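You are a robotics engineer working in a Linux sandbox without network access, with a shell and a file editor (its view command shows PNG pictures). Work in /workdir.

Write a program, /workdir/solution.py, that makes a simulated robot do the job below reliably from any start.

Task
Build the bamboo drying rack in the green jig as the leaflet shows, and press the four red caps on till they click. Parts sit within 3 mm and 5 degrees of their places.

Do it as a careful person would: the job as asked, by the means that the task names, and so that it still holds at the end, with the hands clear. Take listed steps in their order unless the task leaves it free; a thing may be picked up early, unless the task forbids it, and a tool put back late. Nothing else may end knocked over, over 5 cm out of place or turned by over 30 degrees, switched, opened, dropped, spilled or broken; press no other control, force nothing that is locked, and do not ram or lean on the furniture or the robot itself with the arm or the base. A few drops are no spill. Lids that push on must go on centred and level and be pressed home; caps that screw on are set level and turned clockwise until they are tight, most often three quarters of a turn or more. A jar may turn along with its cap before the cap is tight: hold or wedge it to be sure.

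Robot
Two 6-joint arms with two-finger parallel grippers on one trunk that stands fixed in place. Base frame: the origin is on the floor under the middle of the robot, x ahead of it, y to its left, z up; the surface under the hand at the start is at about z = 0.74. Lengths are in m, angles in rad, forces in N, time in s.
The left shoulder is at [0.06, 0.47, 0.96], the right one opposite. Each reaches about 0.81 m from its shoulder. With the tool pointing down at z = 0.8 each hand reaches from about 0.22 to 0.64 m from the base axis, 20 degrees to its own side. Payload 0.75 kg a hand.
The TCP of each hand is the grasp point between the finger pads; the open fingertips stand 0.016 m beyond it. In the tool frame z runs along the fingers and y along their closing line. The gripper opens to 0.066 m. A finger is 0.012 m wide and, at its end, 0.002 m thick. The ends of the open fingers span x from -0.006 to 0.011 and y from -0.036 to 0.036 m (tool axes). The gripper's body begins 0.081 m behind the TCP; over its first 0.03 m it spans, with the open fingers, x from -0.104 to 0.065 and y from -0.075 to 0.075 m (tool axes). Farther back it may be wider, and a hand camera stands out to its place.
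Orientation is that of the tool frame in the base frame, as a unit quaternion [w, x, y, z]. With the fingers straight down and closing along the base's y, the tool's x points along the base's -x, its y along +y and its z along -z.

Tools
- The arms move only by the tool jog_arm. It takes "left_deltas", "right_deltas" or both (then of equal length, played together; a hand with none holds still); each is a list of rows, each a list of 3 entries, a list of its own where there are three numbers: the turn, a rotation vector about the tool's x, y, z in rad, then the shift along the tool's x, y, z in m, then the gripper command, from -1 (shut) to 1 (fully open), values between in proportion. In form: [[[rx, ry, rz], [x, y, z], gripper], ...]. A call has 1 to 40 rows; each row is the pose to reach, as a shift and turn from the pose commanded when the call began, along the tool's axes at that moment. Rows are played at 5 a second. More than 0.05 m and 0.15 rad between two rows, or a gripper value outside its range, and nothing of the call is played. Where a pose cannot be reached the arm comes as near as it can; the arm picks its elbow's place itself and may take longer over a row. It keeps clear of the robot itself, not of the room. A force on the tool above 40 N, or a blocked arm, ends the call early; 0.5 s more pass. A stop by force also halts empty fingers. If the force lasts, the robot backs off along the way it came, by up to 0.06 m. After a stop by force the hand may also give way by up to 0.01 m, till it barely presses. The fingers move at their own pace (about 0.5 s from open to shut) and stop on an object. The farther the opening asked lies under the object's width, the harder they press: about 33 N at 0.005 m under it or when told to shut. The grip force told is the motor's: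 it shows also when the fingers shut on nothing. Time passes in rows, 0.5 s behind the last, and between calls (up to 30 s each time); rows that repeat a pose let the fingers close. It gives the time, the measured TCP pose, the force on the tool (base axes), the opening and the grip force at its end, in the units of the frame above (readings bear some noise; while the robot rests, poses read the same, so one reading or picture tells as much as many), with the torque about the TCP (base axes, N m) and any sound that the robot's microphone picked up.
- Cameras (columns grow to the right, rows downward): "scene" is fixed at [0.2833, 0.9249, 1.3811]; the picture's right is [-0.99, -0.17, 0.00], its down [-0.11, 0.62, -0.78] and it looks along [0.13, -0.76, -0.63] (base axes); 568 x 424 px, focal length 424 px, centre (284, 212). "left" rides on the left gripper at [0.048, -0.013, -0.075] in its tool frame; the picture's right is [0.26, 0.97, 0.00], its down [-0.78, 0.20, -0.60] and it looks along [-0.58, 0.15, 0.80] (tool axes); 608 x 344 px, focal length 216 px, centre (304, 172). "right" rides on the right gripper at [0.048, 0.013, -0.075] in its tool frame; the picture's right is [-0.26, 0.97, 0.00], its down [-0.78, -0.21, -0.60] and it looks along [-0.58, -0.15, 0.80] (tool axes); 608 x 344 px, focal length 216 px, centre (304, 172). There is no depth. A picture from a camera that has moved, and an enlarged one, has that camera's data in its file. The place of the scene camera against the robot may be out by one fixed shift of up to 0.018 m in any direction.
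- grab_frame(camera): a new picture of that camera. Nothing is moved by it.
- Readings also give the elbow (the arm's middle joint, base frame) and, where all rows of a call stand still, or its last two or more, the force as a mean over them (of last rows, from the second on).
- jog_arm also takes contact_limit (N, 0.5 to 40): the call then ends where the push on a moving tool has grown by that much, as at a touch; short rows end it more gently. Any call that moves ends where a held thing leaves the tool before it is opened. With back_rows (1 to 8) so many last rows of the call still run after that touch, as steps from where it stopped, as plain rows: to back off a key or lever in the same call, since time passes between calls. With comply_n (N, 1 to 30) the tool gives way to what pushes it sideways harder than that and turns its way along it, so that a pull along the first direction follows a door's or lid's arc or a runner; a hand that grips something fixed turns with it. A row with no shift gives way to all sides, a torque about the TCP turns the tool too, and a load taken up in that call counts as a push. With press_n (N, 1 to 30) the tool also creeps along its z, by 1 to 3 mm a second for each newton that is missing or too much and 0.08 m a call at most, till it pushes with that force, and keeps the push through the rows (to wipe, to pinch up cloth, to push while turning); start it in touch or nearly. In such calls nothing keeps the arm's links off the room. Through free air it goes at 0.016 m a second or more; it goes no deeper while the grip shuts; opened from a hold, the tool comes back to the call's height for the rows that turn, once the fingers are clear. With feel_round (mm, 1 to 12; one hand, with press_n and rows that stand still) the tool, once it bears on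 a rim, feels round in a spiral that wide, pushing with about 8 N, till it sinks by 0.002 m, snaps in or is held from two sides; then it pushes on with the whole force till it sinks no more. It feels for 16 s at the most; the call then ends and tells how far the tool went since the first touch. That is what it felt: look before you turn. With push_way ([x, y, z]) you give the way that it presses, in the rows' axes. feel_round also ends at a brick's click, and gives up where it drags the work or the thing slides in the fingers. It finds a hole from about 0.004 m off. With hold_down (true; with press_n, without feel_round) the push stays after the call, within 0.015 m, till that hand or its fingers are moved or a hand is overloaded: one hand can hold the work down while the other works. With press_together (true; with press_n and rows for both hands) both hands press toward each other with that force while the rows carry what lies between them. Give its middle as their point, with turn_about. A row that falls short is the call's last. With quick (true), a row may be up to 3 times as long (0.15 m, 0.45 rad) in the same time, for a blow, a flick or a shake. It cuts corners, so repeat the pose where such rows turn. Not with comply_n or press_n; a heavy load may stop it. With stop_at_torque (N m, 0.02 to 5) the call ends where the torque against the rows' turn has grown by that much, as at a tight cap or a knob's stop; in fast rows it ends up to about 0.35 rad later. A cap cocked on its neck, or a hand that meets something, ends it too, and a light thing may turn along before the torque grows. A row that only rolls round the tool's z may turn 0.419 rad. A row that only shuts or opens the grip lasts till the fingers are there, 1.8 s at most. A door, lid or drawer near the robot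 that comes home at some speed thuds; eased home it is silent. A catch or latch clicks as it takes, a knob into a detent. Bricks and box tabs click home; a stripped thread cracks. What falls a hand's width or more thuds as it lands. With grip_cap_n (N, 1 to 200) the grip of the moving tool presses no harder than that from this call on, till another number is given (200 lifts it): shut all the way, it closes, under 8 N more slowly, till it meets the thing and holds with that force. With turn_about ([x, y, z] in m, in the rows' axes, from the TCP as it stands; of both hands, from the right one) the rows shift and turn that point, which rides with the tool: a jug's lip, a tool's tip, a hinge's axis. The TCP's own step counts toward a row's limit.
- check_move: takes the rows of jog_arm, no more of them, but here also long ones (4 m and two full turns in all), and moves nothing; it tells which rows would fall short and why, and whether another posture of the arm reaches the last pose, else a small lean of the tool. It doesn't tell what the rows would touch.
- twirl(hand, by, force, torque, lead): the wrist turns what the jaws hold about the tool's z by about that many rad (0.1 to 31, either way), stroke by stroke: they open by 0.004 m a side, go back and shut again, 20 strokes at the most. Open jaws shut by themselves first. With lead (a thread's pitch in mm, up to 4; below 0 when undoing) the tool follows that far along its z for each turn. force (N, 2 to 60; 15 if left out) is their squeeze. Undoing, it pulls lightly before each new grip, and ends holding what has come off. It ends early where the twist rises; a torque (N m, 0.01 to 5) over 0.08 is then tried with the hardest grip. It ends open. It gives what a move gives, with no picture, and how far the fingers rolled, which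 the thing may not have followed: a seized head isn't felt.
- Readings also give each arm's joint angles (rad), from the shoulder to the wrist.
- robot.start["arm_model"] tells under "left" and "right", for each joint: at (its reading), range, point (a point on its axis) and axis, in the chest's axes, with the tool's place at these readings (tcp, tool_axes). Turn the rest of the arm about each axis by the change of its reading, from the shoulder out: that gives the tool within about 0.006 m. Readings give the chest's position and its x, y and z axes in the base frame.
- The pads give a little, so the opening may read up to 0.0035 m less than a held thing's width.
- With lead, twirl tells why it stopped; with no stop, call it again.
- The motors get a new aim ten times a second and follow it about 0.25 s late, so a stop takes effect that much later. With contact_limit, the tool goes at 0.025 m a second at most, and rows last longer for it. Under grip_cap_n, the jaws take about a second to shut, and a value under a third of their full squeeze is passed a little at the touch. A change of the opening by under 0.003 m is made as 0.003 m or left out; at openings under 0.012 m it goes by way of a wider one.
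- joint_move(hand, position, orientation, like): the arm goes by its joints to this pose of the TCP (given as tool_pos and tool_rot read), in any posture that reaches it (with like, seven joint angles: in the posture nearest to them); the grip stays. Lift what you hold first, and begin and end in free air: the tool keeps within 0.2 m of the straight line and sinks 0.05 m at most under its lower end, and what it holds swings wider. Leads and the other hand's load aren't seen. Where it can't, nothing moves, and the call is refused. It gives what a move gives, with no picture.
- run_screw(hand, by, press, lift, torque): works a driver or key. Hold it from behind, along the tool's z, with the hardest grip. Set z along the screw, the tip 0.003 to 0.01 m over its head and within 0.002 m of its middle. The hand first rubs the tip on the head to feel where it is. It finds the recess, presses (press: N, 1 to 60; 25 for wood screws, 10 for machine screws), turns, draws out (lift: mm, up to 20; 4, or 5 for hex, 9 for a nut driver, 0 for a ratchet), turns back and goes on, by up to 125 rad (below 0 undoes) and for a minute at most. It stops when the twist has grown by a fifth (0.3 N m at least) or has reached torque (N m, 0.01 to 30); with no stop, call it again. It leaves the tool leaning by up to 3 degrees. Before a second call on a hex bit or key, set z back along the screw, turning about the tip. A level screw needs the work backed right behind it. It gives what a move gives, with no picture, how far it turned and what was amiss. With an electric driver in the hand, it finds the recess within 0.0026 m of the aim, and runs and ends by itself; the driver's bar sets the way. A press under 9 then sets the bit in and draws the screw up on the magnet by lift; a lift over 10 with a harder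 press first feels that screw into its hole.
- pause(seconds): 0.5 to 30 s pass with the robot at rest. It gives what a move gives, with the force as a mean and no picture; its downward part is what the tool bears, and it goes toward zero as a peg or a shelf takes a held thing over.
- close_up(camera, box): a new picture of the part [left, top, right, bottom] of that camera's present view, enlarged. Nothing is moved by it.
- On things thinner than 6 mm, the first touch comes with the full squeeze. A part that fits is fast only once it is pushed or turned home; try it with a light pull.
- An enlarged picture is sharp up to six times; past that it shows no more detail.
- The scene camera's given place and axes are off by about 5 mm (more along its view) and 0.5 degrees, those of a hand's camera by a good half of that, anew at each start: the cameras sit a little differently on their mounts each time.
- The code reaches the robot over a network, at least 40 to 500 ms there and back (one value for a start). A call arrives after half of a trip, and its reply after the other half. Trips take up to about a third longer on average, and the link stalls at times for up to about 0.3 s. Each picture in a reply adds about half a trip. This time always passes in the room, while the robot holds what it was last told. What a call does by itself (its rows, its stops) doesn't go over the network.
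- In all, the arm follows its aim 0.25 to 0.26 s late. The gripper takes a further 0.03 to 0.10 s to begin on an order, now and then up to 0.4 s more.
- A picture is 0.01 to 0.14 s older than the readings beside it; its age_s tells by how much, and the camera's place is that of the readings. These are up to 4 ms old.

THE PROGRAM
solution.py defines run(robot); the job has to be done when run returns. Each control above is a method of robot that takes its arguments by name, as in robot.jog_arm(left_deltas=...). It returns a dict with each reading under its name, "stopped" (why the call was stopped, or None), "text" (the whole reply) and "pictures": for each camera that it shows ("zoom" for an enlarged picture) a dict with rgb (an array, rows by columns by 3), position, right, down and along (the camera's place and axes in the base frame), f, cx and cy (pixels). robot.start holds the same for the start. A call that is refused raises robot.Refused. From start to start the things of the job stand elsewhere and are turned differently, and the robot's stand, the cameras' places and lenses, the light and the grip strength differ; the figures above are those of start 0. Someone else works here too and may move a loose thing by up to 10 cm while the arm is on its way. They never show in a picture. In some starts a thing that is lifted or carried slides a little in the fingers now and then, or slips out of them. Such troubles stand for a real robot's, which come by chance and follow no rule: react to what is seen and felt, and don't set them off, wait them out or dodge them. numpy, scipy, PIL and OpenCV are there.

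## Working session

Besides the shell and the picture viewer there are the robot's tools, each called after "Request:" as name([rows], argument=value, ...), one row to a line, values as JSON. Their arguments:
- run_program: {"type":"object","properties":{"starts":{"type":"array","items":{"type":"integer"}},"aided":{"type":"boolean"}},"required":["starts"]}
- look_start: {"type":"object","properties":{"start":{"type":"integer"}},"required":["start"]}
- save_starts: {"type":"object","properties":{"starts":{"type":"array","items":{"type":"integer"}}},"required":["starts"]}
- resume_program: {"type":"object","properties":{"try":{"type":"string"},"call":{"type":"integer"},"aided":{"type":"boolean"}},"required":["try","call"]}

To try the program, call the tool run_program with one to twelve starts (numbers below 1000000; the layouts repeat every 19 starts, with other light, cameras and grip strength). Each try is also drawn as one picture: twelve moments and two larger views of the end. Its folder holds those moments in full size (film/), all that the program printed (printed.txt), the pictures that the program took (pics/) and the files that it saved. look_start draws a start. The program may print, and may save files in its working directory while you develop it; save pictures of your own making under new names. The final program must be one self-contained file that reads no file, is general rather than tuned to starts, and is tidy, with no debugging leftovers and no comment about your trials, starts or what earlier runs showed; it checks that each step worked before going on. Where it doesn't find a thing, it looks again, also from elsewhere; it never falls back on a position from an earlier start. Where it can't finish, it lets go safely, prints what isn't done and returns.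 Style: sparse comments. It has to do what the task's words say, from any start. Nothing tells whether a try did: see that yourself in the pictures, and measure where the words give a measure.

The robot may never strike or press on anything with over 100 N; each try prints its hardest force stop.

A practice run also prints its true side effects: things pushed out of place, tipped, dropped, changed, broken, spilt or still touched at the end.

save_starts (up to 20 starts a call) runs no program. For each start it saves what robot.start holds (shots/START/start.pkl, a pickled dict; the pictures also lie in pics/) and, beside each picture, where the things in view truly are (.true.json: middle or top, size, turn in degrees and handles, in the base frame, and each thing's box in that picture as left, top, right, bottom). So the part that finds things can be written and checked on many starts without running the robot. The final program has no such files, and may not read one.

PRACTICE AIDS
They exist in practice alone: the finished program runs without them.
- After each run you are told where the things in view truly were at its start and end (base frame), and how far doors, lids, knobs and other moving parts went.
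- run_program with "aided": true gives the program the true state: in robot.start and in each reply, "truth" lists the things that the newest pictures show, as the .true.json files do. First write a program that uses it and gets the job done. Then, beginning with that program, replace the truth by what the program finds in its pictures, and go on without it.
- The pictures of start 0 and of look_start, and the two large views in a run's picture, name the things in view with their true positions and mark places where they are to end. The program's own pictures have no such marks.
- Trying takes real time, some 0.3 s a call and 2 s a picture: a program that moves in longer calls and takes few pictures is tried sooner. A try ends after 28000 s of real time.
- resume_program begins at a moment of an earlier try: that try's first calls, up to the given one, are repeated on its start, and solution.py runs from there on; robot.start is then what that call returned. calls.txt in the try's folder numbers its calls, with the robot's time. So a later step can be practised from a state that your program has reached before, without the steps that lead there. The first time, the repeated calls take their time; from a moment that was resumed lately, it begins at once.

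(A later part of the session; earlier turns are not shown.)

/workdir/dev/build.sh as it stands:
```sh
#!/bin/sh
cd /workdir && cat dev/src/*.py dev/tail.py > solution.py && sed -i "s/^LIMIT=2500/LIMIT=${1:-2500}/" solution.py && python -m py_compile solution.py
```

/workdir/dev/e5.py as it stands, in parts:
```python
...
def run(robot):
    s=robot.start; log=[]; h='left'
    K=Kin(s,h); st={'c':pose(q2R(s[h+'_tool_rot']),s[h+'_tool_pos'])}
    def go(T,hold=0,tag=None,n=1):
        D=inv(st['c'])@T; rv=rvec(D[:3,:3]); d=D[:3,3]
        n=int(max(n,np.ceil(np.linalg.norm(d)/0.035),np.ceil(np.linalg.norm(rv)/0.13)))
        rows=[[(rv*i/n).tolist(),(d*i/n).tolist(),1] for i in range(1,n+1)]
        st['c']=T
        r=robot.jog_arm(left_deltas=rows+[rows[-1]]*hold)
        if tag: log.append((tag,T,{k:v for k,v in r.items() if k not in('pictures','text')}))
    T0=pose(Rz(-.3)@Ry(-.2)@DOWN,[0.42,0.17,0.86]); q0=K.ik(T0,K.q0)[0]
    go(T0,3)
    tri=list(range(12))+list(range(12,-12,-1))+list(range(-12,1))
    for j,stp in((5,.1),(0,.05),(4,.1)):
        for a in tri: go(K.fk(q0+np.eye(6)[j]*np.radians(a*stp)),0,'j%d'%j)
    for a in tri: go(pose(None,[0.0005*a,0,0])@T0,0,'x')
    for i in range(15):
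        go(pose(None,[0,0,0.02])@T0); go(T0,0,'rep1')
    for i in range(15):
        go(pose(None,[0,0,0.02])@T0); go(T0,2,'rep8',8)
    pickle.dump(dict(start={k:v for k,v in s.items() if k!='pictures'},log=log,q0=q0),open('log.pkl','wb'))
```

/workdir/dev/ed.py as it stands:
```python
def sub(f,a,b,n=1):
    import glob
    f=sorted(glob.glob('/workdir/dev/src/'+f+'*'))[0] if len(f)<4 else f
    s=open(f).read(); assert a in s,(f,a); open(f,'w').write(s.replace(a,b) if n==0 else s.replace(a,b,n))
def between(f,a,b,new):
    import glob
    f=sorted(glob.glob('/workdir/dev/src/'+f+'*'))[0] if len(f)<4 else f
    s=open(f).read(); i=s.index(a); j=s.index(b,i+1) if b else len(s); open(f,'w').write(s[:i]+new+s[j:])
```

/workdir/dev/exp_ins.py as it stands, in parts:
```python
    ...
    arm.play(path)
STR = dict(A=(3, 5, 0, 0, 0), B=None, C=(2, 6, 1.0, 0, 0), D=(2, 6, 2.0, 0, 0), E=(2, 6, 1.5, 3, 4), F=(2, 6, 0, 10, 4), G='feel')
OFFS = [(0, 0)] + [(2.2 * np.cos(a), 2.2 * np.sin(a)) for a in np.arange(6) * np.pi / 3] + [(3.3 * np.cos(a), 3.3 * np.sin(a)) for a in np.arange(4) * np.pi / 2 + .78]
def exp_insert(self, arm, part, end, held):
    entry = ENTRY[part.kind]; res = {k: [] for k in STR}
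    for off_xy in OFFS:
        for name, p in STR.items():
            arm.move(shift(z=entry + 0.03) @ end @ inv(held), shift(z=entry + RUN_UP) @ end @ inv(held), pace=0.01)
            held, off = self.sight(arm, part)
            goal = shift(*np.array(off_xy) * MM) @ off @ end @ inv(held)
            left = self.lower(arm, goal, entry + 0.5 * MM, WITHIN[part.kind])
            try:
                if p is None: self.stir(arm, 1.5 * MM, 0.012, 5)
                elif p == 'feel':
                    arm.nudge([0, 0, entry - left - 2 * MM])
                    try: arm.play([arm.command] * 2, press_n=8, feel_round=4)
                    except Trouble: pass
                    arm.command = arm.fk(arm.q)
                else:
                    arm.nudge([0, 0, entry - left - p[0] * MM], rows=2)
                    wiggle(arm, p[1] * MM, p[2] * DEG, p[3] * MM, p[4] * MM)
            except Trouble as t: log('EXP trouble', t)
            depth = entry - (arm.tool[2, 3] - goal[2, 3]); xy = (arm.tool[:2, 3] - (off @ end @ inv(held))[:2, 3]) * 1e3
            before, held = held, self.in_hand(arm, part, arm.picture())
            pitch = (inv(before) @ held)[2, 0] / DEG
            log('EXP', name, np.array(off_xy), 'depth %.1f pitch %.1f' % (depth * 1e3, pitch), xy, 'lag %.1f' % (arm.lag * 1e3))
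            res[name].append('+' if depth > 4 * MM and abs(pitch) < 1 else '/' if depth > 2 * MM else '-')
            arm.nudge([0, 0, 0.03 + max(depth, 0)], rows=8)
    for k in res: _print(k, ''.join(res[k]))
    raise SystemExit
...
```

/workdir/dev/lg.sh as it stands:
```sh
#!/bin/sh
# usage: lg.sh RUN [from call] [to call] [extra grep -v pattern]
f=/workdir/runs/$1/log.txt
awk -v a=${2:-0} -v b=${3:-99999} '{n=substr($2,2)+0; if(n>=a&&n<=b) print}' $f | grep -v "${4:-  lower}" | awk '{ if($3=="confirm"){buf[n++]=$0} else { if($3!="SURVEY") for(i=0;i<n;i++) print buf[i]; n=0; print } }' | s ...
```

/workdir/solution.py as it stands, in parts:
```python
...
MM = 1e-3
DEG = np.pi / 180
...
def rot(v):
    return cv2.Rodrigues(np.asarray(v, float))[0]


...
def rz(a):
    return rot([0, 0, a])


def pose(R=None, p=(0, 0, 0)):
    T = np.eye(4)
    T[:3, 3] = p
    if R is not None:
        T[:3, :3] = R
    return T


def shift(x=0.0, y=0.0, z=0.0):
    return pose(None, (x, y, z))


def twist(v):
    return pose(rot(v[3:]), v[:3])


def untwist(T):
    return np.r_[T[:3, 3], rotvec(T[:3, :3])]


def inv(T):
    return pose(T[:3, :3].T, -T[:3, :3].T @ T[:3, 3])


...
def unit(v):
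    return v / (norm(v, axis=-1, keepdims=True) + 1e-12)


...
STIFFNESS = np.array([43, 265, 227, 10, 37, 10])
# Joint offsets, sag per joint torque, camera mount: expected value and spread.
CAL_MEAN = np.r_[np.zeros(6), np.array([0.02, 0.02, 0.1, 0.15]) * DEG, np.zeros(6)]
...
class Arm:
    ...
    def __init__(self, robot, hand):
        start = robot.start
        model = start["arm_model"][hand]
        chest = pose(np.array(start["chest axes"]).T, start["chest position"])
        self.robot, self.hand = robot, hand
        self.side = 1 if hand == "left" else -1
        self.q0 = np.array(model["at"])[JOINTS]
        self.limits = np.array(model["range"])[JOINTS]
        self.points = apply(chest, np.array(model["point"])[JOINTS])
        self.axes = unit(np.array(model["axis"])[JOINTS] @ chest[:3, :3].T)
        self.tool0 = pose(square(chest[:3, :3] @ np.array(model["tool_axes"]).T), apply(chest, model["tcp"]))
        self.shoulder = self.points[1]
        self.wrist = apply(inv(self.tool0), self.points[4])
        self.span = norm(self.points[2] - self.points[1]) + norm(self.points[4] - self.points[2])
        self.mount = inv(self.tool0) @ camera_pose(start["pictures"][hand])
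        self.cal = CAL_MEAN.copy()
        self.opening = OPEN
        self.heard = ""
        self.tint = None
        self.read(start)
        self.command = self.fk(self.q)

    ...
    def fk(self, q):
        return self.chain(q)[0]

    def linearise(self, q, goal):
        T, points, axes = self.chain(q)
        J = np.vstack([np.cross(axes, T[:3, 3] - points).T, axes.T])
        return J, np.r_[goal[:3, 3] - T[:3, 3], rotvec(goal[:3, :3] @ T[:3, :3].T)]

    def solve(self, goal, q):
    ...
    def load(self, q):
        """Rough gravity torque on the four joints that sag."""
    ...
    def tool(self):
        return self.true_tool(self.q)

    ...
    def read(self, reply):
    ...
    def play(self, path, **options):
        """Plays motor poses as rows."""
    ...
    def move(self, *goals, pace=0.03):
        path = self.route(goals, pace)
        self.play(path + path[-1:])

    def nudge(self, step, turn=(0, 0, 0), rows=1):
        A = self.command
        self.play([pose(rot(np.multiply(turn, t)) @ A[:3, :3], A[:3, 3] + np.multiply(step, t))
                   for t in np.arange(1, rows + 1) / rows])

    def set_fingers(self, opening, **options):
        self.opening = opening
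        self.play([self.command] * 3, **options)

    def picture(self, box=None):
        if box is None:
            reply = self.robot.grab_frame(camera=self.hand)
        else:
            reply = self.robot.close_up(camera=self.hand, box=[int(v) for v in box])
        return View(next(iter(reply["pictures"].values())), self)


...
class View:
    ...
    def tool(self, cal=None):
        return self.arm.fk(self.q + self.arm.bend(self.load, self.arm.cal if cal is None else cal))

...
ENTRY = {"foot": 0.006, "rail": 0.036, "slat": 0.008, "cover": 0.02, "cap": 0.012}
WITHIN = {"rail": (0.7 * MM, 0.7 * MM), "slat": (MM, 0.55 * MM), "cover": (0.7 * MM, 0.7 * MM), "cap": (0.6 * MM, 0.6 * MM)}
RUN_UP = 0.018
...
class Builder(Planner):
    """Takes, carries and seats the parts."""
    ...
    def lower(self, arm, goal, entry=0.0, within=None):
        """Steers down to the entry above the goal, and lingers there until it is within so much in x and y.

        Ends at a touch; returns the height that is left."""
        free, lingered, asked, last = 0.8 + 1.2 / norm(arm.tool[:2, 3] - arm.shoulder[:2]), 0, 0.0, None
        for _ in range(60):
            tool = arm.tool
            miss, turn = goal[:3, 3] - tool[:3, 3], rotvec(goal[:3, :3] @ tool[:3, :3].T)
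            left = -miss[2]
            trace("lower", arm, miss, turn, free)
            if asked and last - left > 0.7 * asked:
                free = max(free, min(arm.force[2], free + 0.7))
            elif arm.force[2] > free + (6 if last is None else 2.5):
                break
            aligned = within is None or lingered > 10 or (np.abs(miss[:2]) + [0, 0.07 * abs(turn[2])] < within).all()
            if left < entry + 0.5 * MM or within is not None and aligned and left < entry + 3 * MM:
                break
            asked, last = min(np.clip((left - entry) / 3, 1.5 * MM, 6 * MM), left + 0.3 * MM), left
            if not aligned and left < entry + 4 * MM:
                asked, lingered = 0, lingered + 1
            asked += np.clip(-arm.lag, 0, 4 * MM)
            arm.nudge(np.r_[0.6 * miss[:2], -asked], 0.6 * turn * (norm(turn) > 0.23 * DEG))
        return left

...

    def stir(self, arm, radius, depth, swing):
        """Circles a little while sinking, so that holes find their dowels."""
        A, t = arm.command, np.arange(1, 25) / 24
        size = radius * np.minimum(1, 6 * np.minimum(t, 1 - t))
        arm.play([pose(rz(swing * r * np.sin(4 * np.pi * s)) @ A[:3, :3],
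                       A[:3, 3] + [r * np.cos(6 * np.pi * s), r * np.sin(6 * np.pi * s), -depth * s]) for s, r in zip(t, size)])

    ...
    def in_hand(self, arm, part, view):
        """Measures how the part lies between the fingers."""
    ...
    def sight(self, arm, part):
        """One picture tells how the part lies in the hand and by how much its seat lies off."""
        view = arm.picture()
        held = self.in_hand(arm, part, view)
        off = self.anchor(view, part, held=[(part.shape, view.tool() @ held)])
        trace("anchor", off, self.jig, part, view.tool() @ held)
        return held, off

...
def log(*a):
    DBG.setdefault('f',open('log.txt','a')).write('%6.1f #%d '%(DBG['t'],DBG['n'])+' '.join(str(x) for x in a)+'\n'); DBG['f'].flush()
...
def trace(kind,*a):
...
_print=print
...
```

```bash
cd /workdir && python - <<'EOF'
exec(open('dev/ed.py').read())
sub('b_','''        self.tint = None
''','''        self.tint = None
        self.trail = np.zeros(6)
''')
sub('b_','''    def set_fingers(''','''    def note_trail(self):
        """Remembers how far each joint trails its command while the tool sinks freely."""
        self.trail = self.solve(self.command, self.q)[0] - self.q

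    def take_up(self, way):
        """Sheds all load and takes up the joints' friction, so that the tool sets off straight along the way."""
        J = self.linearise(self.q, self.command)[0]
        now, before = (np.sign(np.linalg.solve(J, np.r_[v, 0, 0, 0])) for v in (way, (0, 0, -1)))
        friction = FRICTION + [0, 0.0007 * self.load(self.q)[0], 0, 0, 0, 0]
        A, B = self.command, self.fk(self.q + self.trail + (now - before) * friction)
        self.play([A @ twist(untwist(inv(A) @ B) * t) for t in (0.5, 1, 1)])

    def set_fingers(''')
sub('b_','''# Joint offsets, sag''','''FRICTION = np.array([0, 0.007, 0.007, 0, 0.002, 0])
# Joint offsets, sag''')
sub('i_','''                free = max(free, min(arm.force[2], free + 0.7))
''','''                free = max(free, min(arm.force[2], free + 0.7))
                arm.note_trail()
''')
sub('i_','''    def stir(''','''    def draw_out(self, arm, height):
        """Steers straight up by that much."""
        start = arm.tool
        arm.take_up((0, 0, 1))
        for _ in range(25):
            miss = start[:3, 3] - arm.tool[:3, 3]
            trace("lower", arm, miss, np.zeros(3), 0)
            if -miss[2] > height:
                break
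            arm.nudge(np.r_[0.6 * miss[:2], 3 * MM])

    def stir(''')
s=open('dev/exp_ins.py').read()
s=s.replace("arm.nudge([0, 0, 0.03 + max(depth, 0)], rows=8)","self.draw_out(arm, max(depth, 0) + 0.003 + 0.14 * abs(pitch * DEG))")
s=s.replace(", G='feel'","").replace("arm.move(shift(z=entry + 0.03)","arm.move(shift(z=entry + 0.04)")
s=s.replace("[(3.3 * np.cos(a), 3.3 * np.sin(a)) for a in np.arange(4) * np.pi / 2 + .78]","[(0, 0)]")
open('dev/exp_ins.py','w').write(s)
EOF
dev/build.sh 4000 && cat dev/exp_ins.py >> solution.py && python -m py_compile solution.py
```

```text
(no output)
```

Request:
run_program(starts=[1], aided=true)

```text
start 1: the program ran to its end; ended at 1473 s after 1033 calls; force stops 0; side effects: sr rail1 is still touched; picture: runs/023_start1/film.png
truly, at the start (base frame, m): dowelled foot middle [0.644, 0.194, 0.767], turned -27.0 degrees; notched rail middle [0.428, 0.322, 0.748], turned -1.0 degrees; green cover strip middle [0.435, 0.437, 0.756], turned 0.0 degrees; dowelled foot middle [0.591, -0.06, 0.767], turned -33.0 degrees; notched rail middle [0.498, 0.378, 0.748], turned 3.0 degrees; green cover strip middle [0.537, 0.509, 0.755], turned -8.0 degrees; bamboo slat middle [0.392, -0.093, 0.756], turned 4.0 degrees; bamboo slat middle [0.405, -0.143, 0.756], turned 1.0 degrees; bamboo slat middle [0.366, -0.195, 0.756], turned -2.0 degrees; bamboo slat middle [0.401, -0.249, 0.756], turned 7.0 degrees; bamboo slat middle [0.405, -0.308, 0.756], turned -1.0 degrees; dowel cap middle [0.527, -0.181, 0.749], turned 7.0 degrees; dowel cap middle [0.583, -0.253, 0.749], turned -42.0 degrees; dowel cap middle [0.55, -0.296, 0.749], turned -140.0 degrees; dowel cap middle [0.643, -0.18, 0.749], turned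 -42.0 degrees; red cracker pack middle [0.36, -0.425, 0.75], turned -2.0 degrees
truly, at the end (base frame, m): dowelled foot middle [0.409, 0.238, 0.779], turned -90.0 degrees; notched rail middle [0.428, 0.322, 0.748], turned -1.0 degrees; green cover strip middle [0.435, 0.437, 0.756], turned 0.0 degrees; dowelled foot middle [0.409, -0.006, 0.779], turned -90.0 degrees; notched rail middle [0.485, 0.115, 0.82], turned -90.0 degrees; green cover strip middle [0.537, 0.509, 0.755], turned -8.0 degrees; bamboo slat middle [0.392, -0.093, 0.756], turned 4.0 degrees; bamboo slat middle [0.405, -0.143, 0.756], turned 1.0 degrees; bamboo slat middle [0.366, -0.195, 0.756], turned -2.0 degrees; bamboo slat middle [0.401, -0.249, 0.756], turned 7.0 degrees; bamboo slat middle [0.405, -0.308, 0.756], turned -1.0 degrees; dowel cap middle [0.527, -0.181, 0.749], turned 7.0 degrees; dowel cap middle [0.583, -0.253, 0.749], turned -42.0 degrees; dowel cap middle [0.55, -0.296, 0.749], turned -140.0 degrees; dowel cap middle [0.643, -0.18, 0.749], turned -42.0 degrees; yellow cracker pack middle [0.36, -0.515, 0.75], turned 2.0 degrees
324 Trouble: a rail has been moved.
A +-//+/--
B +-/+/+/+
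C ++/++//+
D -/-+++-+
E +/++///+
F +//+-//+
call limit
cpu 59
```

```bash
cd /workdir && grep -h "EXP" runs/023_start1/log.txt | sed 's/^ *[0-9.]* //; s/  */ /g; s/EXP //' | cut -c1-110 | paste - - | column -t -s$'\t' | cut -c1-150; dev/lg.sh 023_start1 352 384 xxxx | cut -c1-110
```

```text
#354 in_hand fit 156 [0.2 0.3 -0.2] mm [-0.1 -0. -0.2] deg share 0.95 n 137
#354 slid fit 157 [0.2 0.3 -0.2] mm [-0.1 -0. -0.2] deg share 0.96 n 138
#354 EXP A [2.2 0. ] depth 1.1 pitch 0.3 [5.4 -1.6] lag 7.5
#355 lower [-5.3 3. -5.9] [0.0, 0.0, 0.0] lag -12.1 free 0.0 F [-3.4 2.4 -3.1]
#357 in_hand fit 158 [-0.1 0.2 -0.2] mm [-0.1 0.1 -0.1] deg share 0.91 n 141
#357 slid fit 159 [-0.1 0.2 -0.3] mm [-0.1 0.1 -0.1] deg share 0.92 n 142
#357 anchor [0.6 -0. 0.2] mm [0.1 -0. -0. ] deg
#357 lower [2.9 0.3 -52.9] [0.22, -0.12, 0.1] lag -0.9 free 3.0 F [4. -3.7 -0.3]
#358 lower [1.6 1.4 -51.4] [0.51, 0.24, 0.01] lag 4.0 free 3.0 F [-0.5 -0.1 1.9]
#359 lower [2.1 0.3 -43.9] [-0.03, -0.12, 0.13] lag 1.4 free 3.0 F [-2.5 1.5 0.7]
#360 lower [2. -0.1 -41. ] [-0.14, -0.25, 0.11] lag 1.0 free 3.0 F [-4.7 4.6 1.2]
#361 lower [1.3 0.5 -38.5] [-0.22, -0.47, -0.17] lag -0.1 free 3.0 F [-8.5 6.2 -0.1]
#362 lower [0.4 0.7 -38.5] [-0.18, -0.2, -0.03] lag 0.1 free 3.0 F [-0.8 1.2 0.8]
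#363 lower [-1.2 0.2 -36.4] [0.16, 0.12, -0.05] lag -2.0 free 3.0 F [4.5 -4.3 -1.3]
#365 in_hand fit 161 [0. 0.3 -0.2] mm [-0.1 0.2 -0.2] deg share 0.96 n 134
#365 slid fit 162 [0.3 0.3 -0.3] mm [-0.1 0.2 -0.2] deg share 0.96 n 134
#365 EXP B [2.2 0. ] depth 1.4 pitch -0.1 [5.4 -0.7] lag 8.3
#366 lower [-2. 1.6 -2.2] [0.0, 0.0, 0.0] lag -16.3 free 0.0 F [-0.5 0.5 -5. ]
#367 lower [-2.5 2.1 -5.3] [0.0, 0.0, 0.0] lag -16.2 free 0.0 F [3.2 -3.1 -5.4]
#369 in_hand fit 163 [-0.1 0.3 -0.1] mm [-0.1 0.3 -0.2] deg share 0.95 n 133
#369 slid fit 164 [-0.1 0.5 0.1] mm [0.9 0.4 -0.2] deg share 0.95 n 161
#369 anchor [0.3 0. -0.3] mm [0. -0. 0.] deg
#369 lower [1.4 2.1 -58.2] [0.43, 0.03, 0.06] lag 3.7 free 3.0 F [0.9 -1. 1.1]
#370 lower [1.1 2.2 -52.5] [0.45, 0.09, 0.1] lag 4.1 free 3.0 F [1.5 -0.4 1.7]
#371 lower [1.5 1.4 -47.9] [0.17, -0.09, 0.15] lag 4.8 free 3.0 F [2.2 -1.2 2.3]
#372 lower [1. 0.6 -43.1] [0.04, -0.18, 0.09] lag 3.8 free 3.0 F [0.3 -0.7 1.6]
#373 lower [0. 0.4 -40.8] [0.05, -0.11, 0.1] lag 3.7 free 3.0 F [-0.2 0.3 2.1]
#374 lower [0.5 -0.1 -39. ] [0.08, -0.13, 0.06] lag 3.5 free 3.0 F [2.2 -1.4 2.4]
#377 in_hand fit 166 [0. 0.3 -0.1] mm [-0.4 -0.2 -0.2] deg share 0.91 n 139
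#377 slid fit 167 [0.1 0.3 -0.2] mm [-0.7 -0.3 -0.2] deg share 0.91 n 142
#377 EXP C [2.2 0. ] depth 11.5 pitch 0.5 [0.1 2.4] lag -0.1
#378 lower [-0.7 0.6 -1.3] [0.0, 0.0, 0.0] lag -13.3 free 0.0 F [-2.1 1.1 -3.3]
#379 lower [-0.4 0.3 -1.9] [0.0, 0.0, 0.0] lag -15.8 free 0.0 F [3.6 -3.7 -5. ]
#380 lower [-0.4 0.3 -4.4] [0.0, 0.0, 0.0] lag -16.3 free 0.0 F [4.7 -3.1 -4.9]
#381 lower [-0.2 -0. -7.3] [0.0, 0.0, 0.0] lag -16.4 free 0.0 F [3.5 -3.3 -5.2]
#382 lower [0.2 -0.3 -9.7] [0.0, 0.0, 0.0] lag -17.0 free 0.0 F [2.1 -1.8 -4.6]
#383 lower [0.7 -0.8 -11.8] [0.0, 0.0, 0.0] lag -17.9 free 0.0 F [0.3 0. -4.9]
#384 lower [0.3 -0.7 -14.6] [0.0, 0.0, 0.0] lag -18.2 free 0.0 F [-0.2 -0.5 -5.3]bash: column: command not found
```

```bash
cd /workdir && grep -h "EXP" runs/023_start1/log.txt | sed 's/^ *[0-9.]* //; s/  */ /g; s/EXP //; s/depth /d/; s/pitch /p/;s/\[ /[/g' | cut -c1-110 | paste - - ; dev/lg.sh 023_start1 180 225 '  lower\|  sli' | cut -c1-150 | tail -12
```

```text
#248 A [0 0] d6.6 p-0.0 [-0.9 0.8] lag 3.3	#263 B [0 0] d11.6 p-0.1 [-0.3 1.5] lag 2.0
#288 C [0 0] d7.1 p-0.1 [0.1 -0.3] lag 1.4	#305 D [0 0] d0.9 p-0.1 [3. -2.9] lag 7.4
#319 E [0 0] d13.2 p-0.0 [-1.9 3. ] lag -2.6	#340 F [0 0] d9.7 p-0.0 [-2.2 2.6] lag -3.0
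#354 A [2.2 0. ] d1.1 p0.3 [5.4 -1.6] lag 7.5	#365 B [2.2 0. ] d1.4 p-0.1 [5.4 -0.7] lag 8.3
#377 C [2.2 0. ] d11.5 p0.5 [0.1 2.4] lag -0.1	#401 D [2.2 0. ] d4.4 p1.5 [2.5 -0.4] lag 2.8
#414 E [2.2 0. ] d10.5 p6.4 [1.9 0.2] lag -2.7	#442 F [2.2 0. ] d12.3 p6.6 [-1.4 0.6] lag -4.2
#464 A [1.1 1.9] d2.6 p0.9 [2.7 1.1] lag 5.4	#475 B [1.1 1.9] d9.0 p-2.7 [-0.4 1.9] lag 1.8
#492 C [1.1 1.9] d4.6 p-1.0 [1.4 1.3] lag 0.5	#504 D [1.1 1.9] d1.3 p0.3 [3.5 1.2] lag 8.8
#514 E [1.1 1.9] d8.5 p-0.3 [0.2 -0.1] lag -0.9	#531 F [1.1 1.9] d8.7 p-3.6 [0.2 1.9] lag -0.7
#550 A [-1.1 1.9] d4.8 p2.4 [-0.2 1.1] lag 4.7	#570 B [-1.1 1.9] d9.8 p0.2 [-0.1 1.3] lag 1.2
#588 C [-1.1 1.9] d8.0 p-0.1 [-0.9 1.8] lag -0.1	#606 D [-1.1 1.9] d4.3 p-0.1 [-0.8 1.4] lag -0.0
#619 E [-1.1 1.9] d9.8 p-0.1 [-2.5 3.5] lag 0.6	#636 F [-1.1 1.9] d8.8 p0.1 [-1.6 1.6] lag -1.5
#651 A [-2.2 0. ] d5.0 p0.1 [-1. -1.2] lag 3.1	#668 B [-2.2 0. ] d10.5 p1.7 [-2. -0.5] lag 0.4
#686 C [-2.2 0. ] d8.4 p-0.0 [-2. 1.2] lag 0.0	#703 D [-2.2 0. ] d6.8 p0.3 [-0.2 1.7] lag 0.3
#716 E [-2.2 0. ] d7.9 p-4.9 [-3.8 -0.3] lag 0.1	#732 F [-2.2 0. ] d-0.5 p0.9 [-2.5 -0.1] lag 0.4
#743 A [-1.1 -1.9] d2.7 p0.7 [-0.3 -2.5] lag 8.7	#759 B [-1.1 -1.9] d8.0 p-0.3 [-0.3 -1. ] lag 1.8
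#778 C [-1.1 -1.9] d2.1 p0.5 [1.3 -3.6] lag 5.6	#791 D [-1.1 -1.9] d11.5 p-0.0 [-1.3 -0.3] lag -1.3
#809 E [-1.1 -1.9] d8.1 p-2.2 [-2.6 -1.2] lag -0.6	#827 F [-1.1 -1.9] d9.8 p-2.9 [-0.7 0.8] lag -0.6
#848 A [1.1 -1.9] d0.4 p0.3 [3.3 -3.9] lag 8.5	#859 B [1.1 -1.9] d9.9 p-2.1 [0.8 -1.2] lag 1.8
#878 C [1.1 -1.9] d3.7 p-0.4 [2.6 -3.9] lag 3.4	#894 D [1.1 -1.9] d1.8 p0.2 [1.1 -5.2] lag 6.1
#905 E [1.1 -1.9] d6.8 p-3.6 [2.4 -2.9] lag -0.1	#925 F [1.1 -1.9] d6.3 p-4.4 [-0.9 -2.1] lag 0.1
#942 A [0 0] d0.1 p-0.2 [1.9 -0.8] lag 10.1	#957 B [0 0] d10.5 p0.1 [-0. 0.4] lag 0.9
#977 C [0 0] d5.9 p0.3 [0.6 1.9] lag 0.3	#994 D [0 0] d5.4 p0.2 [-0.4 0.9] lag -0.2
#1008 E [0 0] d14.1 p0.2 [-2. 3.] lag -1.6	#1028 F [0 0] d9.2 p-0.8 [-1.8 3.3] lag -3.0
#181 seated foot [1. 0.9 3. ] yaw 0.4 roll -0.3 pitch -0.2 lag 6.4
#188 confirm foot fit 99 [406.6 240.7 753. ] yaw 1.2 roll -0.1 pitch 0.3 share 0.82 shown 1.00 colour 0.63
#188 VERIFY foot False [-0.4 0.3 0.7] yaw 0.4 roll -0.1 pitch 0.3
#188 VERIFY foot True [-0.3 0.2 0.1] yaw 0.3 roll -0.0 pitch 0.0
#192 confirm rail fit 103 [492.6 382.8 742.2] yaw 3.9 roll 0.0 pitch 0.2 share 0.90 shown 1.00 colour 0.81
#192 WAY direct rail [492.6 382.8 742.2] yaw 3.9 roll 0.0 pitch 0.2 left cost 0.1 lean 5 at [-22. 0. 19.5] open 0.044 -> [483.4 119.5 770.3] yaw -89.2
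#194 pregrasp fit 104 [2.2 -0.2 1.6] mm [-0.1 0. 0.1] deg share 0.08 shown 0.68 colour 0.37
#194 PRINT Trouble: a rail has been moved.
#216 SURVEY {'foot': 0, 'rail': 2, 'slat': 5, 'cover': 2, 'cap': 4}
#221 confirm rail fit 119 [458. 366.5 742.2] yaw 4.0 roll 0.0 pitch 0.2 share 0.89 shown 1.00 colour 0.81
#221 WAY direct rail [458. 366.5 742.2] yaw 4.0 roll 0.0 pitch 0.2 left cost 0.1 lean 5 at [-22. 0. 19.5] open 0.033 -> [483.4 119.5 770.3] yaw -89.2 
#223 pregrasp fit 120 [-0.7 0.6 -0.7] mm [0.5 -0.2 -0. ] deg share 1.00 shown 0.65 colour 0.97
```

```bash
cd /workdir && cat > dev/exp_ins.py <<'EOF'

def wiggle(arm, down, yaw, tang, rad, force, rows=28, turns=2):
    A = arm.command
    out = unit((A[:3, 3] - arm.shoulder) * [1, 1, 0]); across = np.cross([0, 0, 1], out)
    J = arm.linearise(arm.q, A)[0]
    give = J @ (np.array([0, 0, -force]) @ J[:3] / STIFFNESS)
    path = []
    for i in range(1, rows + 1):
        s = i / rows; env = min(1, 5 * s, 5 * (1 - s)); a = 2 * np.pi * turns * s
        path.append(pose(rz(yaw * env * (1, 1, -1, -1)[i % 4]) @ rot(s * give[3:]) @ A[:3, :3],
                         A[:3, 3] + s * give[:3] + env * (rad * np.cos(a) * out + tang * np.sin(a) * across) - [0, 0, down * s]))
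    arm.play(path)
# bias inward, pre, down, yaw, tang, rad, force
STR = dict(B0=(0, None), B1=(1.2, None), C1=(1.2, 2, 7, 0.8, 0, 0, 0), H=(0, 1, 0, 0.8, 0, 0, 3.5), K=(0.6, 1, 4, 0.8, 3, 0, 2))
def exp_insert(self, arm, part, end, held):
    entry = ENTRY[part.kind]; res = {k: [] for k in STR}
    rng = np.random.default_rng(int(abs(end[0, 3]) * 1e6))
    for trial in range(12):
        off_xy = 1.2 * np.array([np.cos(trial * 2.4), np.sin(trial * 2.4)]) * (trial % 3 > 0)
        for name, p in STR.items():
            arm.move(shift(z=entry + 0.035) @ end @ inv(held), shift(z=entry + RUN_UP) @ end @ inv(held), pace=0.01)
            held, off = self.sight(arm, part)
            out = unit((arm.tool[:2, 3] - arm.shoulder[:2]))
            goal = shift(*(np.array(off_xy) - p[0] * out) * MM) @ off @ end @ inv(held)
            left = self.lower(arm, goal, entry + 0.5 * MM, WITHIN[part.kind])
            try:
                if p[1] is None: self.stir(arm, 1.5 * MM, 0.012, 5)
                else:
                    arm.nudge([0, 0, entry - left - p[1] * MM], rows=2)
                    wiggle(arm, p[2] * MM, p[3] * DEG, p[4] * MM, p[5] * MM, p[6])
            except Trouble as t: log('EXP trouble', t)
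            depth = entry - (arm.tool[2, 3] - goal[2, 3]); xy = (arm.tool[:2, 3] - (off @ end @ inv(held))[:2, 3]) * 1e3
            before, held = held, self.in_hand(arm, part, arm.picture())
            pitch = (inv(before) @ held)[2, 0] / DEG
            log('EXP', name, np.array(off_xy), 'depth %.1f pitch %.1f' % (depth * 1e3, pitch), np.array([xy @ out, np.cross(out, xy)]), 'lag %.1f' % (arm.lag * 1e3))
            low = depth - 0.122 * abs(pitch * DEG)
            res[name].append('+' if low > 3 * MM else '/' if depth > 2.5 * MM else '-')
            self.draw_out(arm, max(depth, 0) + 0.14 * abs(pitch * DEG))
    for k in res: _print(k, ''.join(res[k]))
    raise SystemExit
Builder.insert = exp_insert
EOF
dev/build.sh 4000 && cat dev/exp_ins.py >> solution.py && python -m py_compile solution.py; for r in 016_start1 016_start11 017_start1 017_start11 018_start1 018_start11 019_start1 019_start3 020_start0 020_start3; do echo $r $(grep -h "PECK \(rail\|cover\|cap\|slat\) [0-9]\|seated [rcs]" runs/$r/log.txt | awk '{ if($3=="PECK") k=$5; else printf "%s%s ", substr($4,1,2), k}'); done
```

```text
016_start1 ra ra
016_start11
017_start1 ra0 ra0 sl0 sl0 sl0 sl0 sl2 sl0 co0 co0
017_start11 ra0 ra2
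018_start1 ra0 ra0 sl0 sl0 sl0 sl1 sl2 sl0 sl0 sl0 sl1 sl3 sl0 co1 co5 ca0 ca0 ca0 ca0
018_start11 ra0 ra3 sl0 sl0 sl0 sl1 sl0 sl3 sl0 co2 co0 ca0 ca0 ca1 ca0
019_start1 ra0 ra1 sl0 sl0 sl0 sl0 sl0 sl0 co0 co0 ca0 ca0 ca0 ca0
019_start3
020_start0 ra3 ra0 sl0 sl0 sl0 sl0 sl0 co0 co0 ca0 ca1 ca0 ca0
020_start3 ra0 ra0 sl0 sl0 sl0 sl0 sl0 sl0 co0 co0 ca0 ca0 ca0 ca0grep: runs/019_start3/log.txt: No such file or directory
```

Request:
run_program(starts=[1,3,0], aided=true)

```text
start 1: the program ran to its end; ended at 1508 s after 1093 calls; force stops 0; side effects: sr rail1 is still touched; picture: runs/024_start1/film.png
truly, at the start (base frame, m): dowelled foot middle [0.644, 0.194, 0.767], turned -27.0 degrees; notched rail middle [0.428, 0.322, 0.748], turned -1.0 degrees; green cover strip middle [0.435, 0.437, 0.756], turned 0.0 degrees; dowelled foot middle [0.591, -0.06, 0.767], turned -33.0 degrees; notched rail middle [0.498, 0.378, 0.748], turned 3.0 degrees; green cover strip middle [0.537, 0.509, 0.755], turned -8.0 degrees; bamboo slat middle [0.392, -0.093, 0.756], turned 4.0 degrees; bamboo slat middle [0.405, -0.143, 0.756], turned 1.0 degrees; bamboo slat middle [0.366, -0.195, 0.756], turned -2.0 degrees; bamboo slat middle [0.401, -0.249, 0.756], turned 7.0 degrees; bamboo slat middle [0.405, -0.308, 0.756], turned -1.0 degrees; dowel cap middle [0.527, -0.181, 0.749], turned 7.0 degrees; dowel cap middle [0.583, -0.253, 0.749], turned -42.0 degrees; dowel cap middle [0.55, -0.296, 0.749], turned -140.0 degrees; dowel cap middle [0.643, -0.18, 0.749], turned -42.0 degrees; red cracker pack middle [0.36, -0.425, 0.75], turned -2.0 degrees
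truly, at the end (base frame, m): dowelled foot middle [0.409, 0.238, 0.779], turned -90.0 degrees; notched rail middle [0.428, 0.322, 0.748], turned -1.0 degrees; green cover strip middle [0.435, 0.437, 0.756], turned 0.0 degrees; dowelled foot middle [0.409, -0.006, 0.779], turned -90.0 degrees; notched rail middle [0.486, 0.116, 0.816], turned -90.0 degrees; green cover strip middle [0.537, 0.509, 0.755], turned -8.0 degrees; bamboo slat middle [0.392, -0.093, 0.756], turned 4.0 degrees; bamboo slat middle [0.405, -0.143, 0.756], turned 1.0 degrees; bamboo slat middle [0.366, -0.195, 0.756], turned -2.0 degrees; bamboo slat middle [0.401, -0.249, 0.756], turned 7.0 degrees; bamboo slat middle [0.405, -0.308, 0.756], turned -1.0 degrees; dowel cap middle [0.527, -0.181, 0.749], turned 7.0 degrees; dowel cap middle [0.583, -0.253, 0.749], turned -42.0 degrees; dowel cap middle [0.55, -0.296, 0.749], turned -140.0 degrees; dowel cap middle [0.643, -0.18, 0.749], turned -42.0 degrees; yellow cracker pack middle [0.36, -0.515, 0.75], turned 2.0 degrees
B0 +/+-/------+
B1 +/++/---+--+
C1 ++-+/---+-++
H /-++------++
K ++++----/--+
call limit
cpu 52

start 3: the program ran to its end; ended at 1458 s after 1143 calls; force stops 0; side effects: sr rail0 is still touched; picture: runs/024_start3/film.png
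truly, at the start (base frame, m): dowelled foot middle [0.596, 0.17, 0.767], turned 180.0 degrees; notched rail middle [0.474, 0.316, 0.748], turned -7.0 degrees; green cover strip middle [0.436, 0.432, 0.756], turned 4.0 degrees; dowelled foot middle [0.61, -0.051, 0.767], turned 34.0 degrees; notched rail middle [0.405, 0.377, 0.748], turned 1.0 degrees; green cover strip middle [0.404, 0.532, 0.744], turned 0.0 degrees; bamboo slat middle [0.397, -0.097, 0.756], turned 2.0 degrees; bamboo slat middle [0.405, -0.146, 0.756], turned 0.0 degrees; bamboo slat middle [0.429, -0.201, 0.756], turned -5.0 degrees; bamboo slat middle [0.392, -0.266, 0.756], turned -1.0 degrees; bamboo slat middle [0.405, -0.308, 0.756], turned 0.0 degrees; dowel cap middle [0.533, -0.328, 0.749], turned -180.0 degrees; dowel cap middle [0.327, -0.367, 0.749], turned -70.0 degrees; dowel cap middle [0.571, -0.195, 0.749], turned 135.0 degrees; dowel cap middle [0.427, -0.351, 0.749], turned 98.0 degrees; red cracker pack middle [0.36, -0.425, 0.75], turned -2.0 degrees
truly, at the end (base frame, m): dowelled foot middle [0.411, -0.007, 0.779], turned -90.0 degrees; notched rail middle [0.488, 0.114, 0.817], turned -90.0 degrees; green cover strip middle [0.436, 0.432, 0.756], turned 4.0 degrees; dowelled foot middle [0.411, 0.238, 0.779], turned 90.0 degrees; notched rail middle [0.405, 0.377, 0.748], turned 1.0 degrees; green cover strip middle [0.404, 0.532, 0.744], turned 0.0 degrees; bamboo slat middle [0.397, -0.097, 0.756], turned 2.0 degrees; bamboo slat middle [0.405, -0.146, 0.756], turned 0.0 degrees; bamboo slat middle [0.429, -0.201, 0.756], turned -5.0 degrees; bamboo slat middle [0.392, -0.266, 0.756], turned -1.0 degrees; bamboo slat middle [0.405, -0.308, 0.756], turned 0.0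 degrees; dowel cap middle [0.533, -0.328, 0.749], turned -180.0 degrees; dowel cap middle [0.327, -0.367, 0.749], turned -70.0 degrees; dowel cap middle [0.571, -0.195, 0.749], turned 135.0 degrees; yellow cracker pack middle [0.36, -0.515, 0.75], turned 2.0 degrees; rack leaflet middle [0.815, 0.153, 0.873], turned -95.0 degrees
truly, parts that move: noodle cracker box inner wall turns from 90 (shut) to 0 (open) degrees: -0 at the start, -0 to -0 on the way, -0 at the end; noodle cracker box front wall turns from 90 (shut) to 0 (open) degrees: -0 at the start, -0 to -0 on the way, -0 at the end
B0 ---++-+-/+-+
B1 +/+/++++++-+
C1 +/+++/++++-+
H ++++++++/+++
K /+-+++++++-+
call limit
cpu 52

start 0: the program ran to its end; ended at 1977 s after 1631 calls; force stops 0; side effects: sr rail1 is still touched; picture: runs/024_start0/film.png
truly, at the start (base frame, m): dowelled foot middle [0.515, 0.218, 0.767], turned 1.0 degrees; notched rail middle [0.383, 0.369, 0.748], turned -5.0 degrees; green cover strip middle [0.389, 0.441, 0.744], turned 4.0 degrees; dowelled foot middle [0.513, -0.012, 0.767], turned 2.0 degrees; notched rail middle [0.581, 0.332, 0.748], turned -97.0 degrees; green cover strip middle [0.388, 0.553, 0.756], turned -5.0 degrees; bamboo slat middle [0.373, -0.027, 0.756], turned 3.0 degrees; bamboo slat middle [0.378, -0.089, 0.756], turned -2.0 degrees; bamboo slat middle [0.359, -0.16, 0.756], turned 3.0 degrees; bamboo slat middle [0.367, -0.209, 0.756], turned 1.0 degrees; bamboo slat middle [0.355, -0.275, 0.756], turned -5.0 degrees; dowel cap middle [0.587, 0.136, 0.749], turned 10.0 degrees; dowel cap middle [0.504, -0.227, 0.749], turned -56.0 degrees; dowel cap middle [0.589, -0.096, 0.749], turned -69.0 degrees; dowel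 cap middle [0.606, -0.239, 0.749], turned -107.0 degrees; red cracker pack middle [0.31, -0.375, 0.75], turned -2.0 degrees
truly, at the end (base frame, m): dowelled foot middle [0.361, 0.042, 0.779], turned 90.0 degrees; notched rail middle [0.381, 0.37, 0.748], turned -5.0 degrees; green cover strip middle [0.389, 0.441, 0.744], turned 4.0 degrees; dowelled foot middle [0.361, 0.286, 0.779], turned -90.0 degrees; notched rail middle [0.438, 0.162, 0.817], turned -91.0 degrees; green cover strip middle [0.388, 0.553, 0.756], turned -5.0 degrees; bamboo slat middle [0.373, -0.027, 0.756], turned 3.0 degrees; bamboo slat middle [0.378, -0.089, 0.756], turned -2.0 degrees; bamboo slat middle [0.359, -0.16, 0.756], turned 3.0 degrees; bamboo slat middle [0.367, -0.209, 0.756], turned 1.0 degrees; bamboo slat middle [0.355, -0.275, 0.756], turned -5.0 degrees; dowel cap middle [0.587, 0.136, 0.749], turned 10.0 degrees; dowel cap middle [0.504, -0.227, 0.749], turned -56.0 degrees; dowel cap middle [0.606, -0.239, 0.749], turned -107.0 degrees; yellow cracker pack middle [0.31, -0.465, 0.75], turned 2.0 degrees; rack leaflet middle [0.752, 0.218, 0.873], turned -95.0 degrees
437 Trouble: a rail has been moved.
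782 Trouble: a rail has shifted in the hand.
B0 +++---+-+---
B1 +++++/+++-++
C1 +++++++++/-+
H ++++++++----
K +++--++/---+
call limit
cpu 75
```

```bash
cd /workdir && python - <<'EOF'
s=open('dev/exp_ins.py').read()
a=s.index('def wiggle'); b=s.index('def exp_insert')
s=s[:a]+'''def wiggle(arm, down, yaw, tang, rad, force, spiral=0):
    A = arm.command; rows = 40 if tang else 28
    out = unit((A[:3, 3] - arm.shoulder) * [1, 1, 0]); across = np.cross([0, 0, 1], out)
    J = arm.linearise(arm.q, A)[0]
    give = J @ (np.array([0, 0, -force]) @ J[:3] / STIFFNESS)
    path = []
    for i in range(1, rows + 1):
        s = i / rows; env = min(1, 5 * s, 5 * (1 - s)); a = 2 * np.pi * 3 * s
        size = min(1.25 * s, 8 * (1 - s)) if spiral else env
        f = min(1, 4 * s) if spiral else s
        path.append(pose(rz(yaw * env * (1, 1, -1, -1)[i % 4]) @ rot(f * give[3:]) @ A[:3, :3],
                         A[:3, 3] + f * give[:3] + size * (rad * np.cos(a) * out + tang * np.sin(a) * across) - [0, 0, down * s]))
    arm.play(path)
# bias inward, pre, down, yaw, tang, rad, force
STR = dict(C1=(1.2, 2, 7, 0.8, 0, 0, 0, 0), L=(0.6, 1, 2, 0.8, 5, 3.5, 3, 0), M=(0.4, 1, 3, 0.8, 5, 3.5, 2, 1), N=(0.4, 1, 3, 1.2, 9, 5, 2.5, 1))
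'''+s[b:]
s=s.replace("p[5] * MM, p[6])","p[5] * MM, p[6], p[7])").replace("range(12)","range(15)").replace("1.2 * np.array([np.cos","1.7 * np.array([np.cos").replace("trial % 3 > 0","trial % 5 > 0").replace("low > 3 * MM","low > 2.5 * MM")
open('dev/exp_ins.py','w').write(s)
EOF
dev/build.sh 4000 && cat dev/exp_ins.py >> solution.py && python -m py_compile solution.py; dev/lg.sh 024_start0 0 9999 '  lower\|  sli' | grep -B4 "PRINT" | cut -c1-150
```

```text
#319 VERIFY foot True [0.4 -0.5 0. ] yaw -180.0 roll 0.1 pitch -0.0
#323 confirm rail fit 157 [587.2 325.3 739.6] yaw 82.5 roll -0.4 pitch -0.2 share 0.75 shown 1.00 colour 0.81
#323 WAY direct rail [587.2 325.3 739.6] yaw 82.5 roll -0.4 pitch -0.2 left cost 0.4 lean 0 at [21. 0. 19.] open 0.044 -> [439.3 159.3 769.3] yaw 89.4
#325 pregrasp fit 158 [-0. -1.4 0. ] mm [-0.2 -0. -0. ] deg share 0.06 shown 0.65 colour 0.33
#325 PRINT Trouble: a rail has been moved.
--
#597 EXP B1 [0.1 -1.2] depth 8.7 pitch -9.3 [-0.9 -1.5] lag 4.5
#613 in_hand fit 237 [0.3 -0.3 0.2] mm [0.5 -0. 0.5] deg share 0.60 n 44
#613 anchor [-1.2 -0.6 0.1] mm [0. -0.2 -0.1] deg
#623 in_hand fit 240 [-0.3 -0. -1.7] mm [-0. 0.3 -0. ] deg share 0.05 n 3
#623 PRINT Trouble: a rail has shifted in the hand.
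```

Request:
run_program(starts=[1,3,5], aided=true)

```text
start 1: the program ran to its end; ended at 5943 s after 4000 calls; force stops 0; side effects: sr rail1 is still touched; picture: runs/025_start1/film.png
truly, at the start (base frame, m): dowelled foot middle [0.644, 0.194, 0.767], turned -27.0 degrees; notched rail middle [0.428, 0.322, 0.748], turned -1.0 degrees; green cover strip middle [0.435, 0.437, 0.756], turned 0.0 degrees; dowelled foot middle [0.591, -0.06, 0.767], turned -33.0 degrees; notched rail middle [0.498, 0.378, 0.748], turned 3.0 degrees; green cover strip middle [0.537, 0.509, 0.755], turned -8.0 degrees; bamboo slat middle [0.392, -0.093, 0.756], turned 4.0 degrees; bamboo slat middle [0.405, -0.143, 0.756], turned 1.0 degrees; bamboo slat middle [0.366, -0.195, 0.756], turned -2.0 degrees; bamboo slat middle [0.401, -0.249, 0.756], turned 7.0 degrees; bamboo slat middle [0.405, -0.308, 0.756], turned -1.0 degrees; dowel cap middle [0.527, -0.181, 0.749], turned 7.0 degrees; dowel cap middle [0.583, -0.253, 0.749], turned -42.0 degrees; dowel cap middle [0.55, -0.296, 0.749], turned -140.0 degrees; dowel cap middle [0.643, -0.18, 0.749], turned -42.0 degrees; red cracker pack middle [0.36, -0.425, 0.75], turned -2.0 degrees
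truly, at the end (base frame, m): dowelled foot middle [0.409, 0.256, 0.764], turned 88.0 degrees; notched rail middle [0.428, 0.322, 0.748], turned -1.0 degrees; green cover strip middle [0.435, 0.437, 0.756], turned 0.0 degrees; dowelled foot middle [0.41, -0.007, 0.779], turned -90.0 degrees; notched rail middle [0.485, 0.114, 0.811], turned -90.0 degrees; green cover strip middle [0.537, 0.509, 0.755], turned -8.0 degrees; bamboo slat middle [0.392, -0.093, 0.756], turned 4.0 degrees; bamboo slat middle [0.405, -0.143, 0.756], turned 1.0 degrees; bamboo slat middle [0.366, -0.195, 0.756], turned -2.0 degrees; bamboo slat middle [0.401, -0.249, 0.756], turned 7.0 degrees; bamboo slat middle [0.405, -0.308, 0.756], turned -1.0 degrees; dowel cap middle [0.527, -0.181, 0.749], turned 7.0 degrees; dowel cap middle [0.583, -0.253, 0.749], turned -42.0 degrees; dowel cap middle [0.55, -0.296, 0.749], turned -140.0 degrees; dowel cap middle [0.643, -0.18, 0.749], turned -42.0 degrees; yellow cracker pack middle [0.36, -0.515, 0.75], turned 2.0 degrees
676 Trouble: a pose is out of reach.
1040 Trouble: a pose is out of reach.
1920 Trouble: a pose is out of reach.
2288 Trouble: a pose is out of reach.
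2731 Trouble: a pose is out of reach.
3427 Trouble: a pose is out of reach.
4044 Trouble: a pose is out of reach.
4568 Trouble: a pose is out of reach.
4967 Trouble: a pose is out of reach.
5665 Trouble: a pose is out of reach.
call limit
cpu 198

start 3: the program ran to its end; ended at 1899 s after 1370 calls; force stops 0; side effects: sr rail0 is still touched; picture: runs/025_start3/film.png
truly, at the start (base frame, m): dowelled foot middle [0.596, 0.17, 0.767], turned 180.0 degrees; notched rail middle [0.474, 0.316, 0.748], turned -7.0 degrees; green cover strip middle [0.436, 0.432, 0.756], turned 4.0 degrees; dowelled foot middle [0.61, -0.051, 0.767], turned 34.0 degrees; notched rail middle [0.405, 0.377, 0.748], turned 1.0 degrees; green cover strip middle [0.404, 0.532, 0.744], turned 0.0 degrees; bamboo slat middle [0.397, -0.097, 0.756], turned 2.0 degrees; bamboo slat middle [0.405, -0.146, 0.756], turned 0.0 degrees; bamboo slat middle [0.429, -0.201, 0.756], turned -5.0 degrees; bamboo slat middle [0.392, -0.266, 0.756], turned -1.0 degrees; bamboo slat middle [0.405, -0.308, 0.756], turned 0.0 degrees; dowel cap middle [0.533, -0.328, 0.749], turned -180.0 degrees; dowel cap middle [0.327, -0.367, 0.749], turned -70.0 degrees; dowel cap middle [0.571, -0.195, 0.749], turned 135.0 degrees; dowel cap middle [0.427, -0.351, 0.749], turned 98.0 degrees; red cracker pack middle [0.36, -0.425, 0.75], turned -2.0 degrees
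truly, at the end (base frame, m): dowelled foot middle [0.409, -0.006, 0.779], turned -90.0 degrees; notched rail middle [0.485, 0.116, 0.821], turned -90.0 degrees; green cover strip middle [0.436, 0.432, 0.756], turned 4.0 degrees; dowelled foot middle [0.409, 0.238, 0.779], turned 90.0 degrees; notched rail middle [0.405, 0.377, 0.748], turned 1.0 degrees; green cover strip middle [0.404, 0.532, 0.744], turned 0.0 degrees; bamboo slat middle [0.397, -0.097, 0.756], turned 2.0 degrees; bamboo slat middle [0.405, -0.146, 0.756], turned 0.0 degrees; bamboo slat middle [0.429, -0.201, 0.756], turned -5.0 degrees; bamboo slat middle [0.392, -0.266, 0.756], turned -1.0 degrees; bamboo slat middle [0.405, -0.308, 0.756], turned 0.0 degrees; dowel cap middle [0.533, -0.328, 0.749], turned -180.0 degrees; dowel cap middle [0.327, -0.367, 0.749], turned -70.0 degrees; dowel cap middle [0.571, -0.195, 0.749], turned 135.0 degrees; dowel cap middle [0.427, -0.351, 0.749], turned 98.0 degrees; yellow cracker pack middle [0.36, -0.515, 0.75], turned 2.0 degrees
truly, parts that move: noodle cracker box inner wall turns from 90 (shut) to 0 (open) degrees: -0 at the start, -0 to -0 on the way, -0 at the end
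C1 ++-++-+---+++++
L ++-+++++/+/++++
M ++-+-++-++++-+/
N +++++++/+-++-/+
call limit
cpu 69

start 5: the program ran to its end; ended at 1832 s after 1297 calls; force stops 0; side effects: sr rail1 is still touched; picture: runs/025_start5/film.png
truly, at the start (base frame, m): dowelled foot middle [0.589, 0.156, 0.767], turned -17.0 degrees; notched rail middle [0.444, 0.327, 0.748], turned 0.0 degrees; green cover strip middle [0.43, 0.439, 0.756], turned 2.0 degrees; dowelled foot middle [0.578, -0.11, 0.767], turned -10.0 degrees; notched rail middle [0.447, 0.371, 0.748], turned 0.0 degrees; green cover strip middle [0.402, 0.495, 0.756], turned 4.0 degrees; bamboo slat middle [0.423, -0.1, 0.756], turned 1.0 degrees; bamboo slat middle [0.403, -0.153, 0.756], turned 1.0 degrees; bamboo slat middle [0.404, -0.212, 0.756], turned 0.0 degrees; bamboo slat middle [0.414, -0.269, 0.756], turned 0.0 degrees; bamboo slat middle [0.435, -0.338, 0.753], turned 15.0 degrees; dowel cap middle [0.645, -0.111, 0.749], turned 174.0 degrees; dowel cap middle [0.392, -0.05, 0.749], turned 160.0 degrees; dowel cap middle [0.659, 0.112, 0.749], turned 101.0 degrees; dowel cap middle [0.62, -0.29, 0.749], turned -46.0 degrees; red cracker pack middle [0.36, -0.425, 0.75], turned -2.0 degrees
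truly, at the end (base frame, m): dowelled foot middle [0.41, 0.238, 0.779], turned 90.0 degrees; notched rail middle [0.444, 0.327, 0.748], turned 0.0 degrees; green cover strip middle [0.43, 0.439, 0.756], turned 2.0 degrees; dowelled foot middle [0.41, -0.006, 0.779], turned -90.0 degrees; notched rail middle [0.485, 0.119, 0.819], turned -90.0 degrees; green cover strip middle [0.402, 0.495, 0.756], turned 4.0 degrees; bamboo slat middle [0.423, -0.1, 0.756], turned 1.0 degrees; bamboo slat middle [0.403, -0.153, 0.756], turned 1.0 degrees; bamboo slat middle [0.404, -0.212, 0.756], turned 0.0 degrees; bamboo slat middle [0.414, -0.269, 0.756], turned 0.0 degrees; bamboo slat middle [0.435, -0.338, 0.753], turned 15.0 degrees; dowel cap middle [0.392, -0.05, 0.749], turned 160.0 degrees; dowel cap middle [0.659, 0.112, 0.749], turned 101.0 degrees; dowel cap middle [0.62, -0.29, 0.749], turned -46.0 degrees; yellow cracker pack middle [0.36, -0.515, 0.75], turned 2.0 degrees; red cracker pack middle [0.36, -0.425, 0.75], turned -2.0 degrees
truly, parts that move: noodle cracker box inner wall turns from 90 (shut) to 0 (open) degrees: -0 at the start, -0 to -0 on the way, -0 at the end
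242 Trouble: a foot is not where it was expected.
C1 +/-+-+/--+-+--+
L ++-+-++-++++-++
M ++-++++---++-++
N +++++++-+++++++
call limit
cpu 77
```

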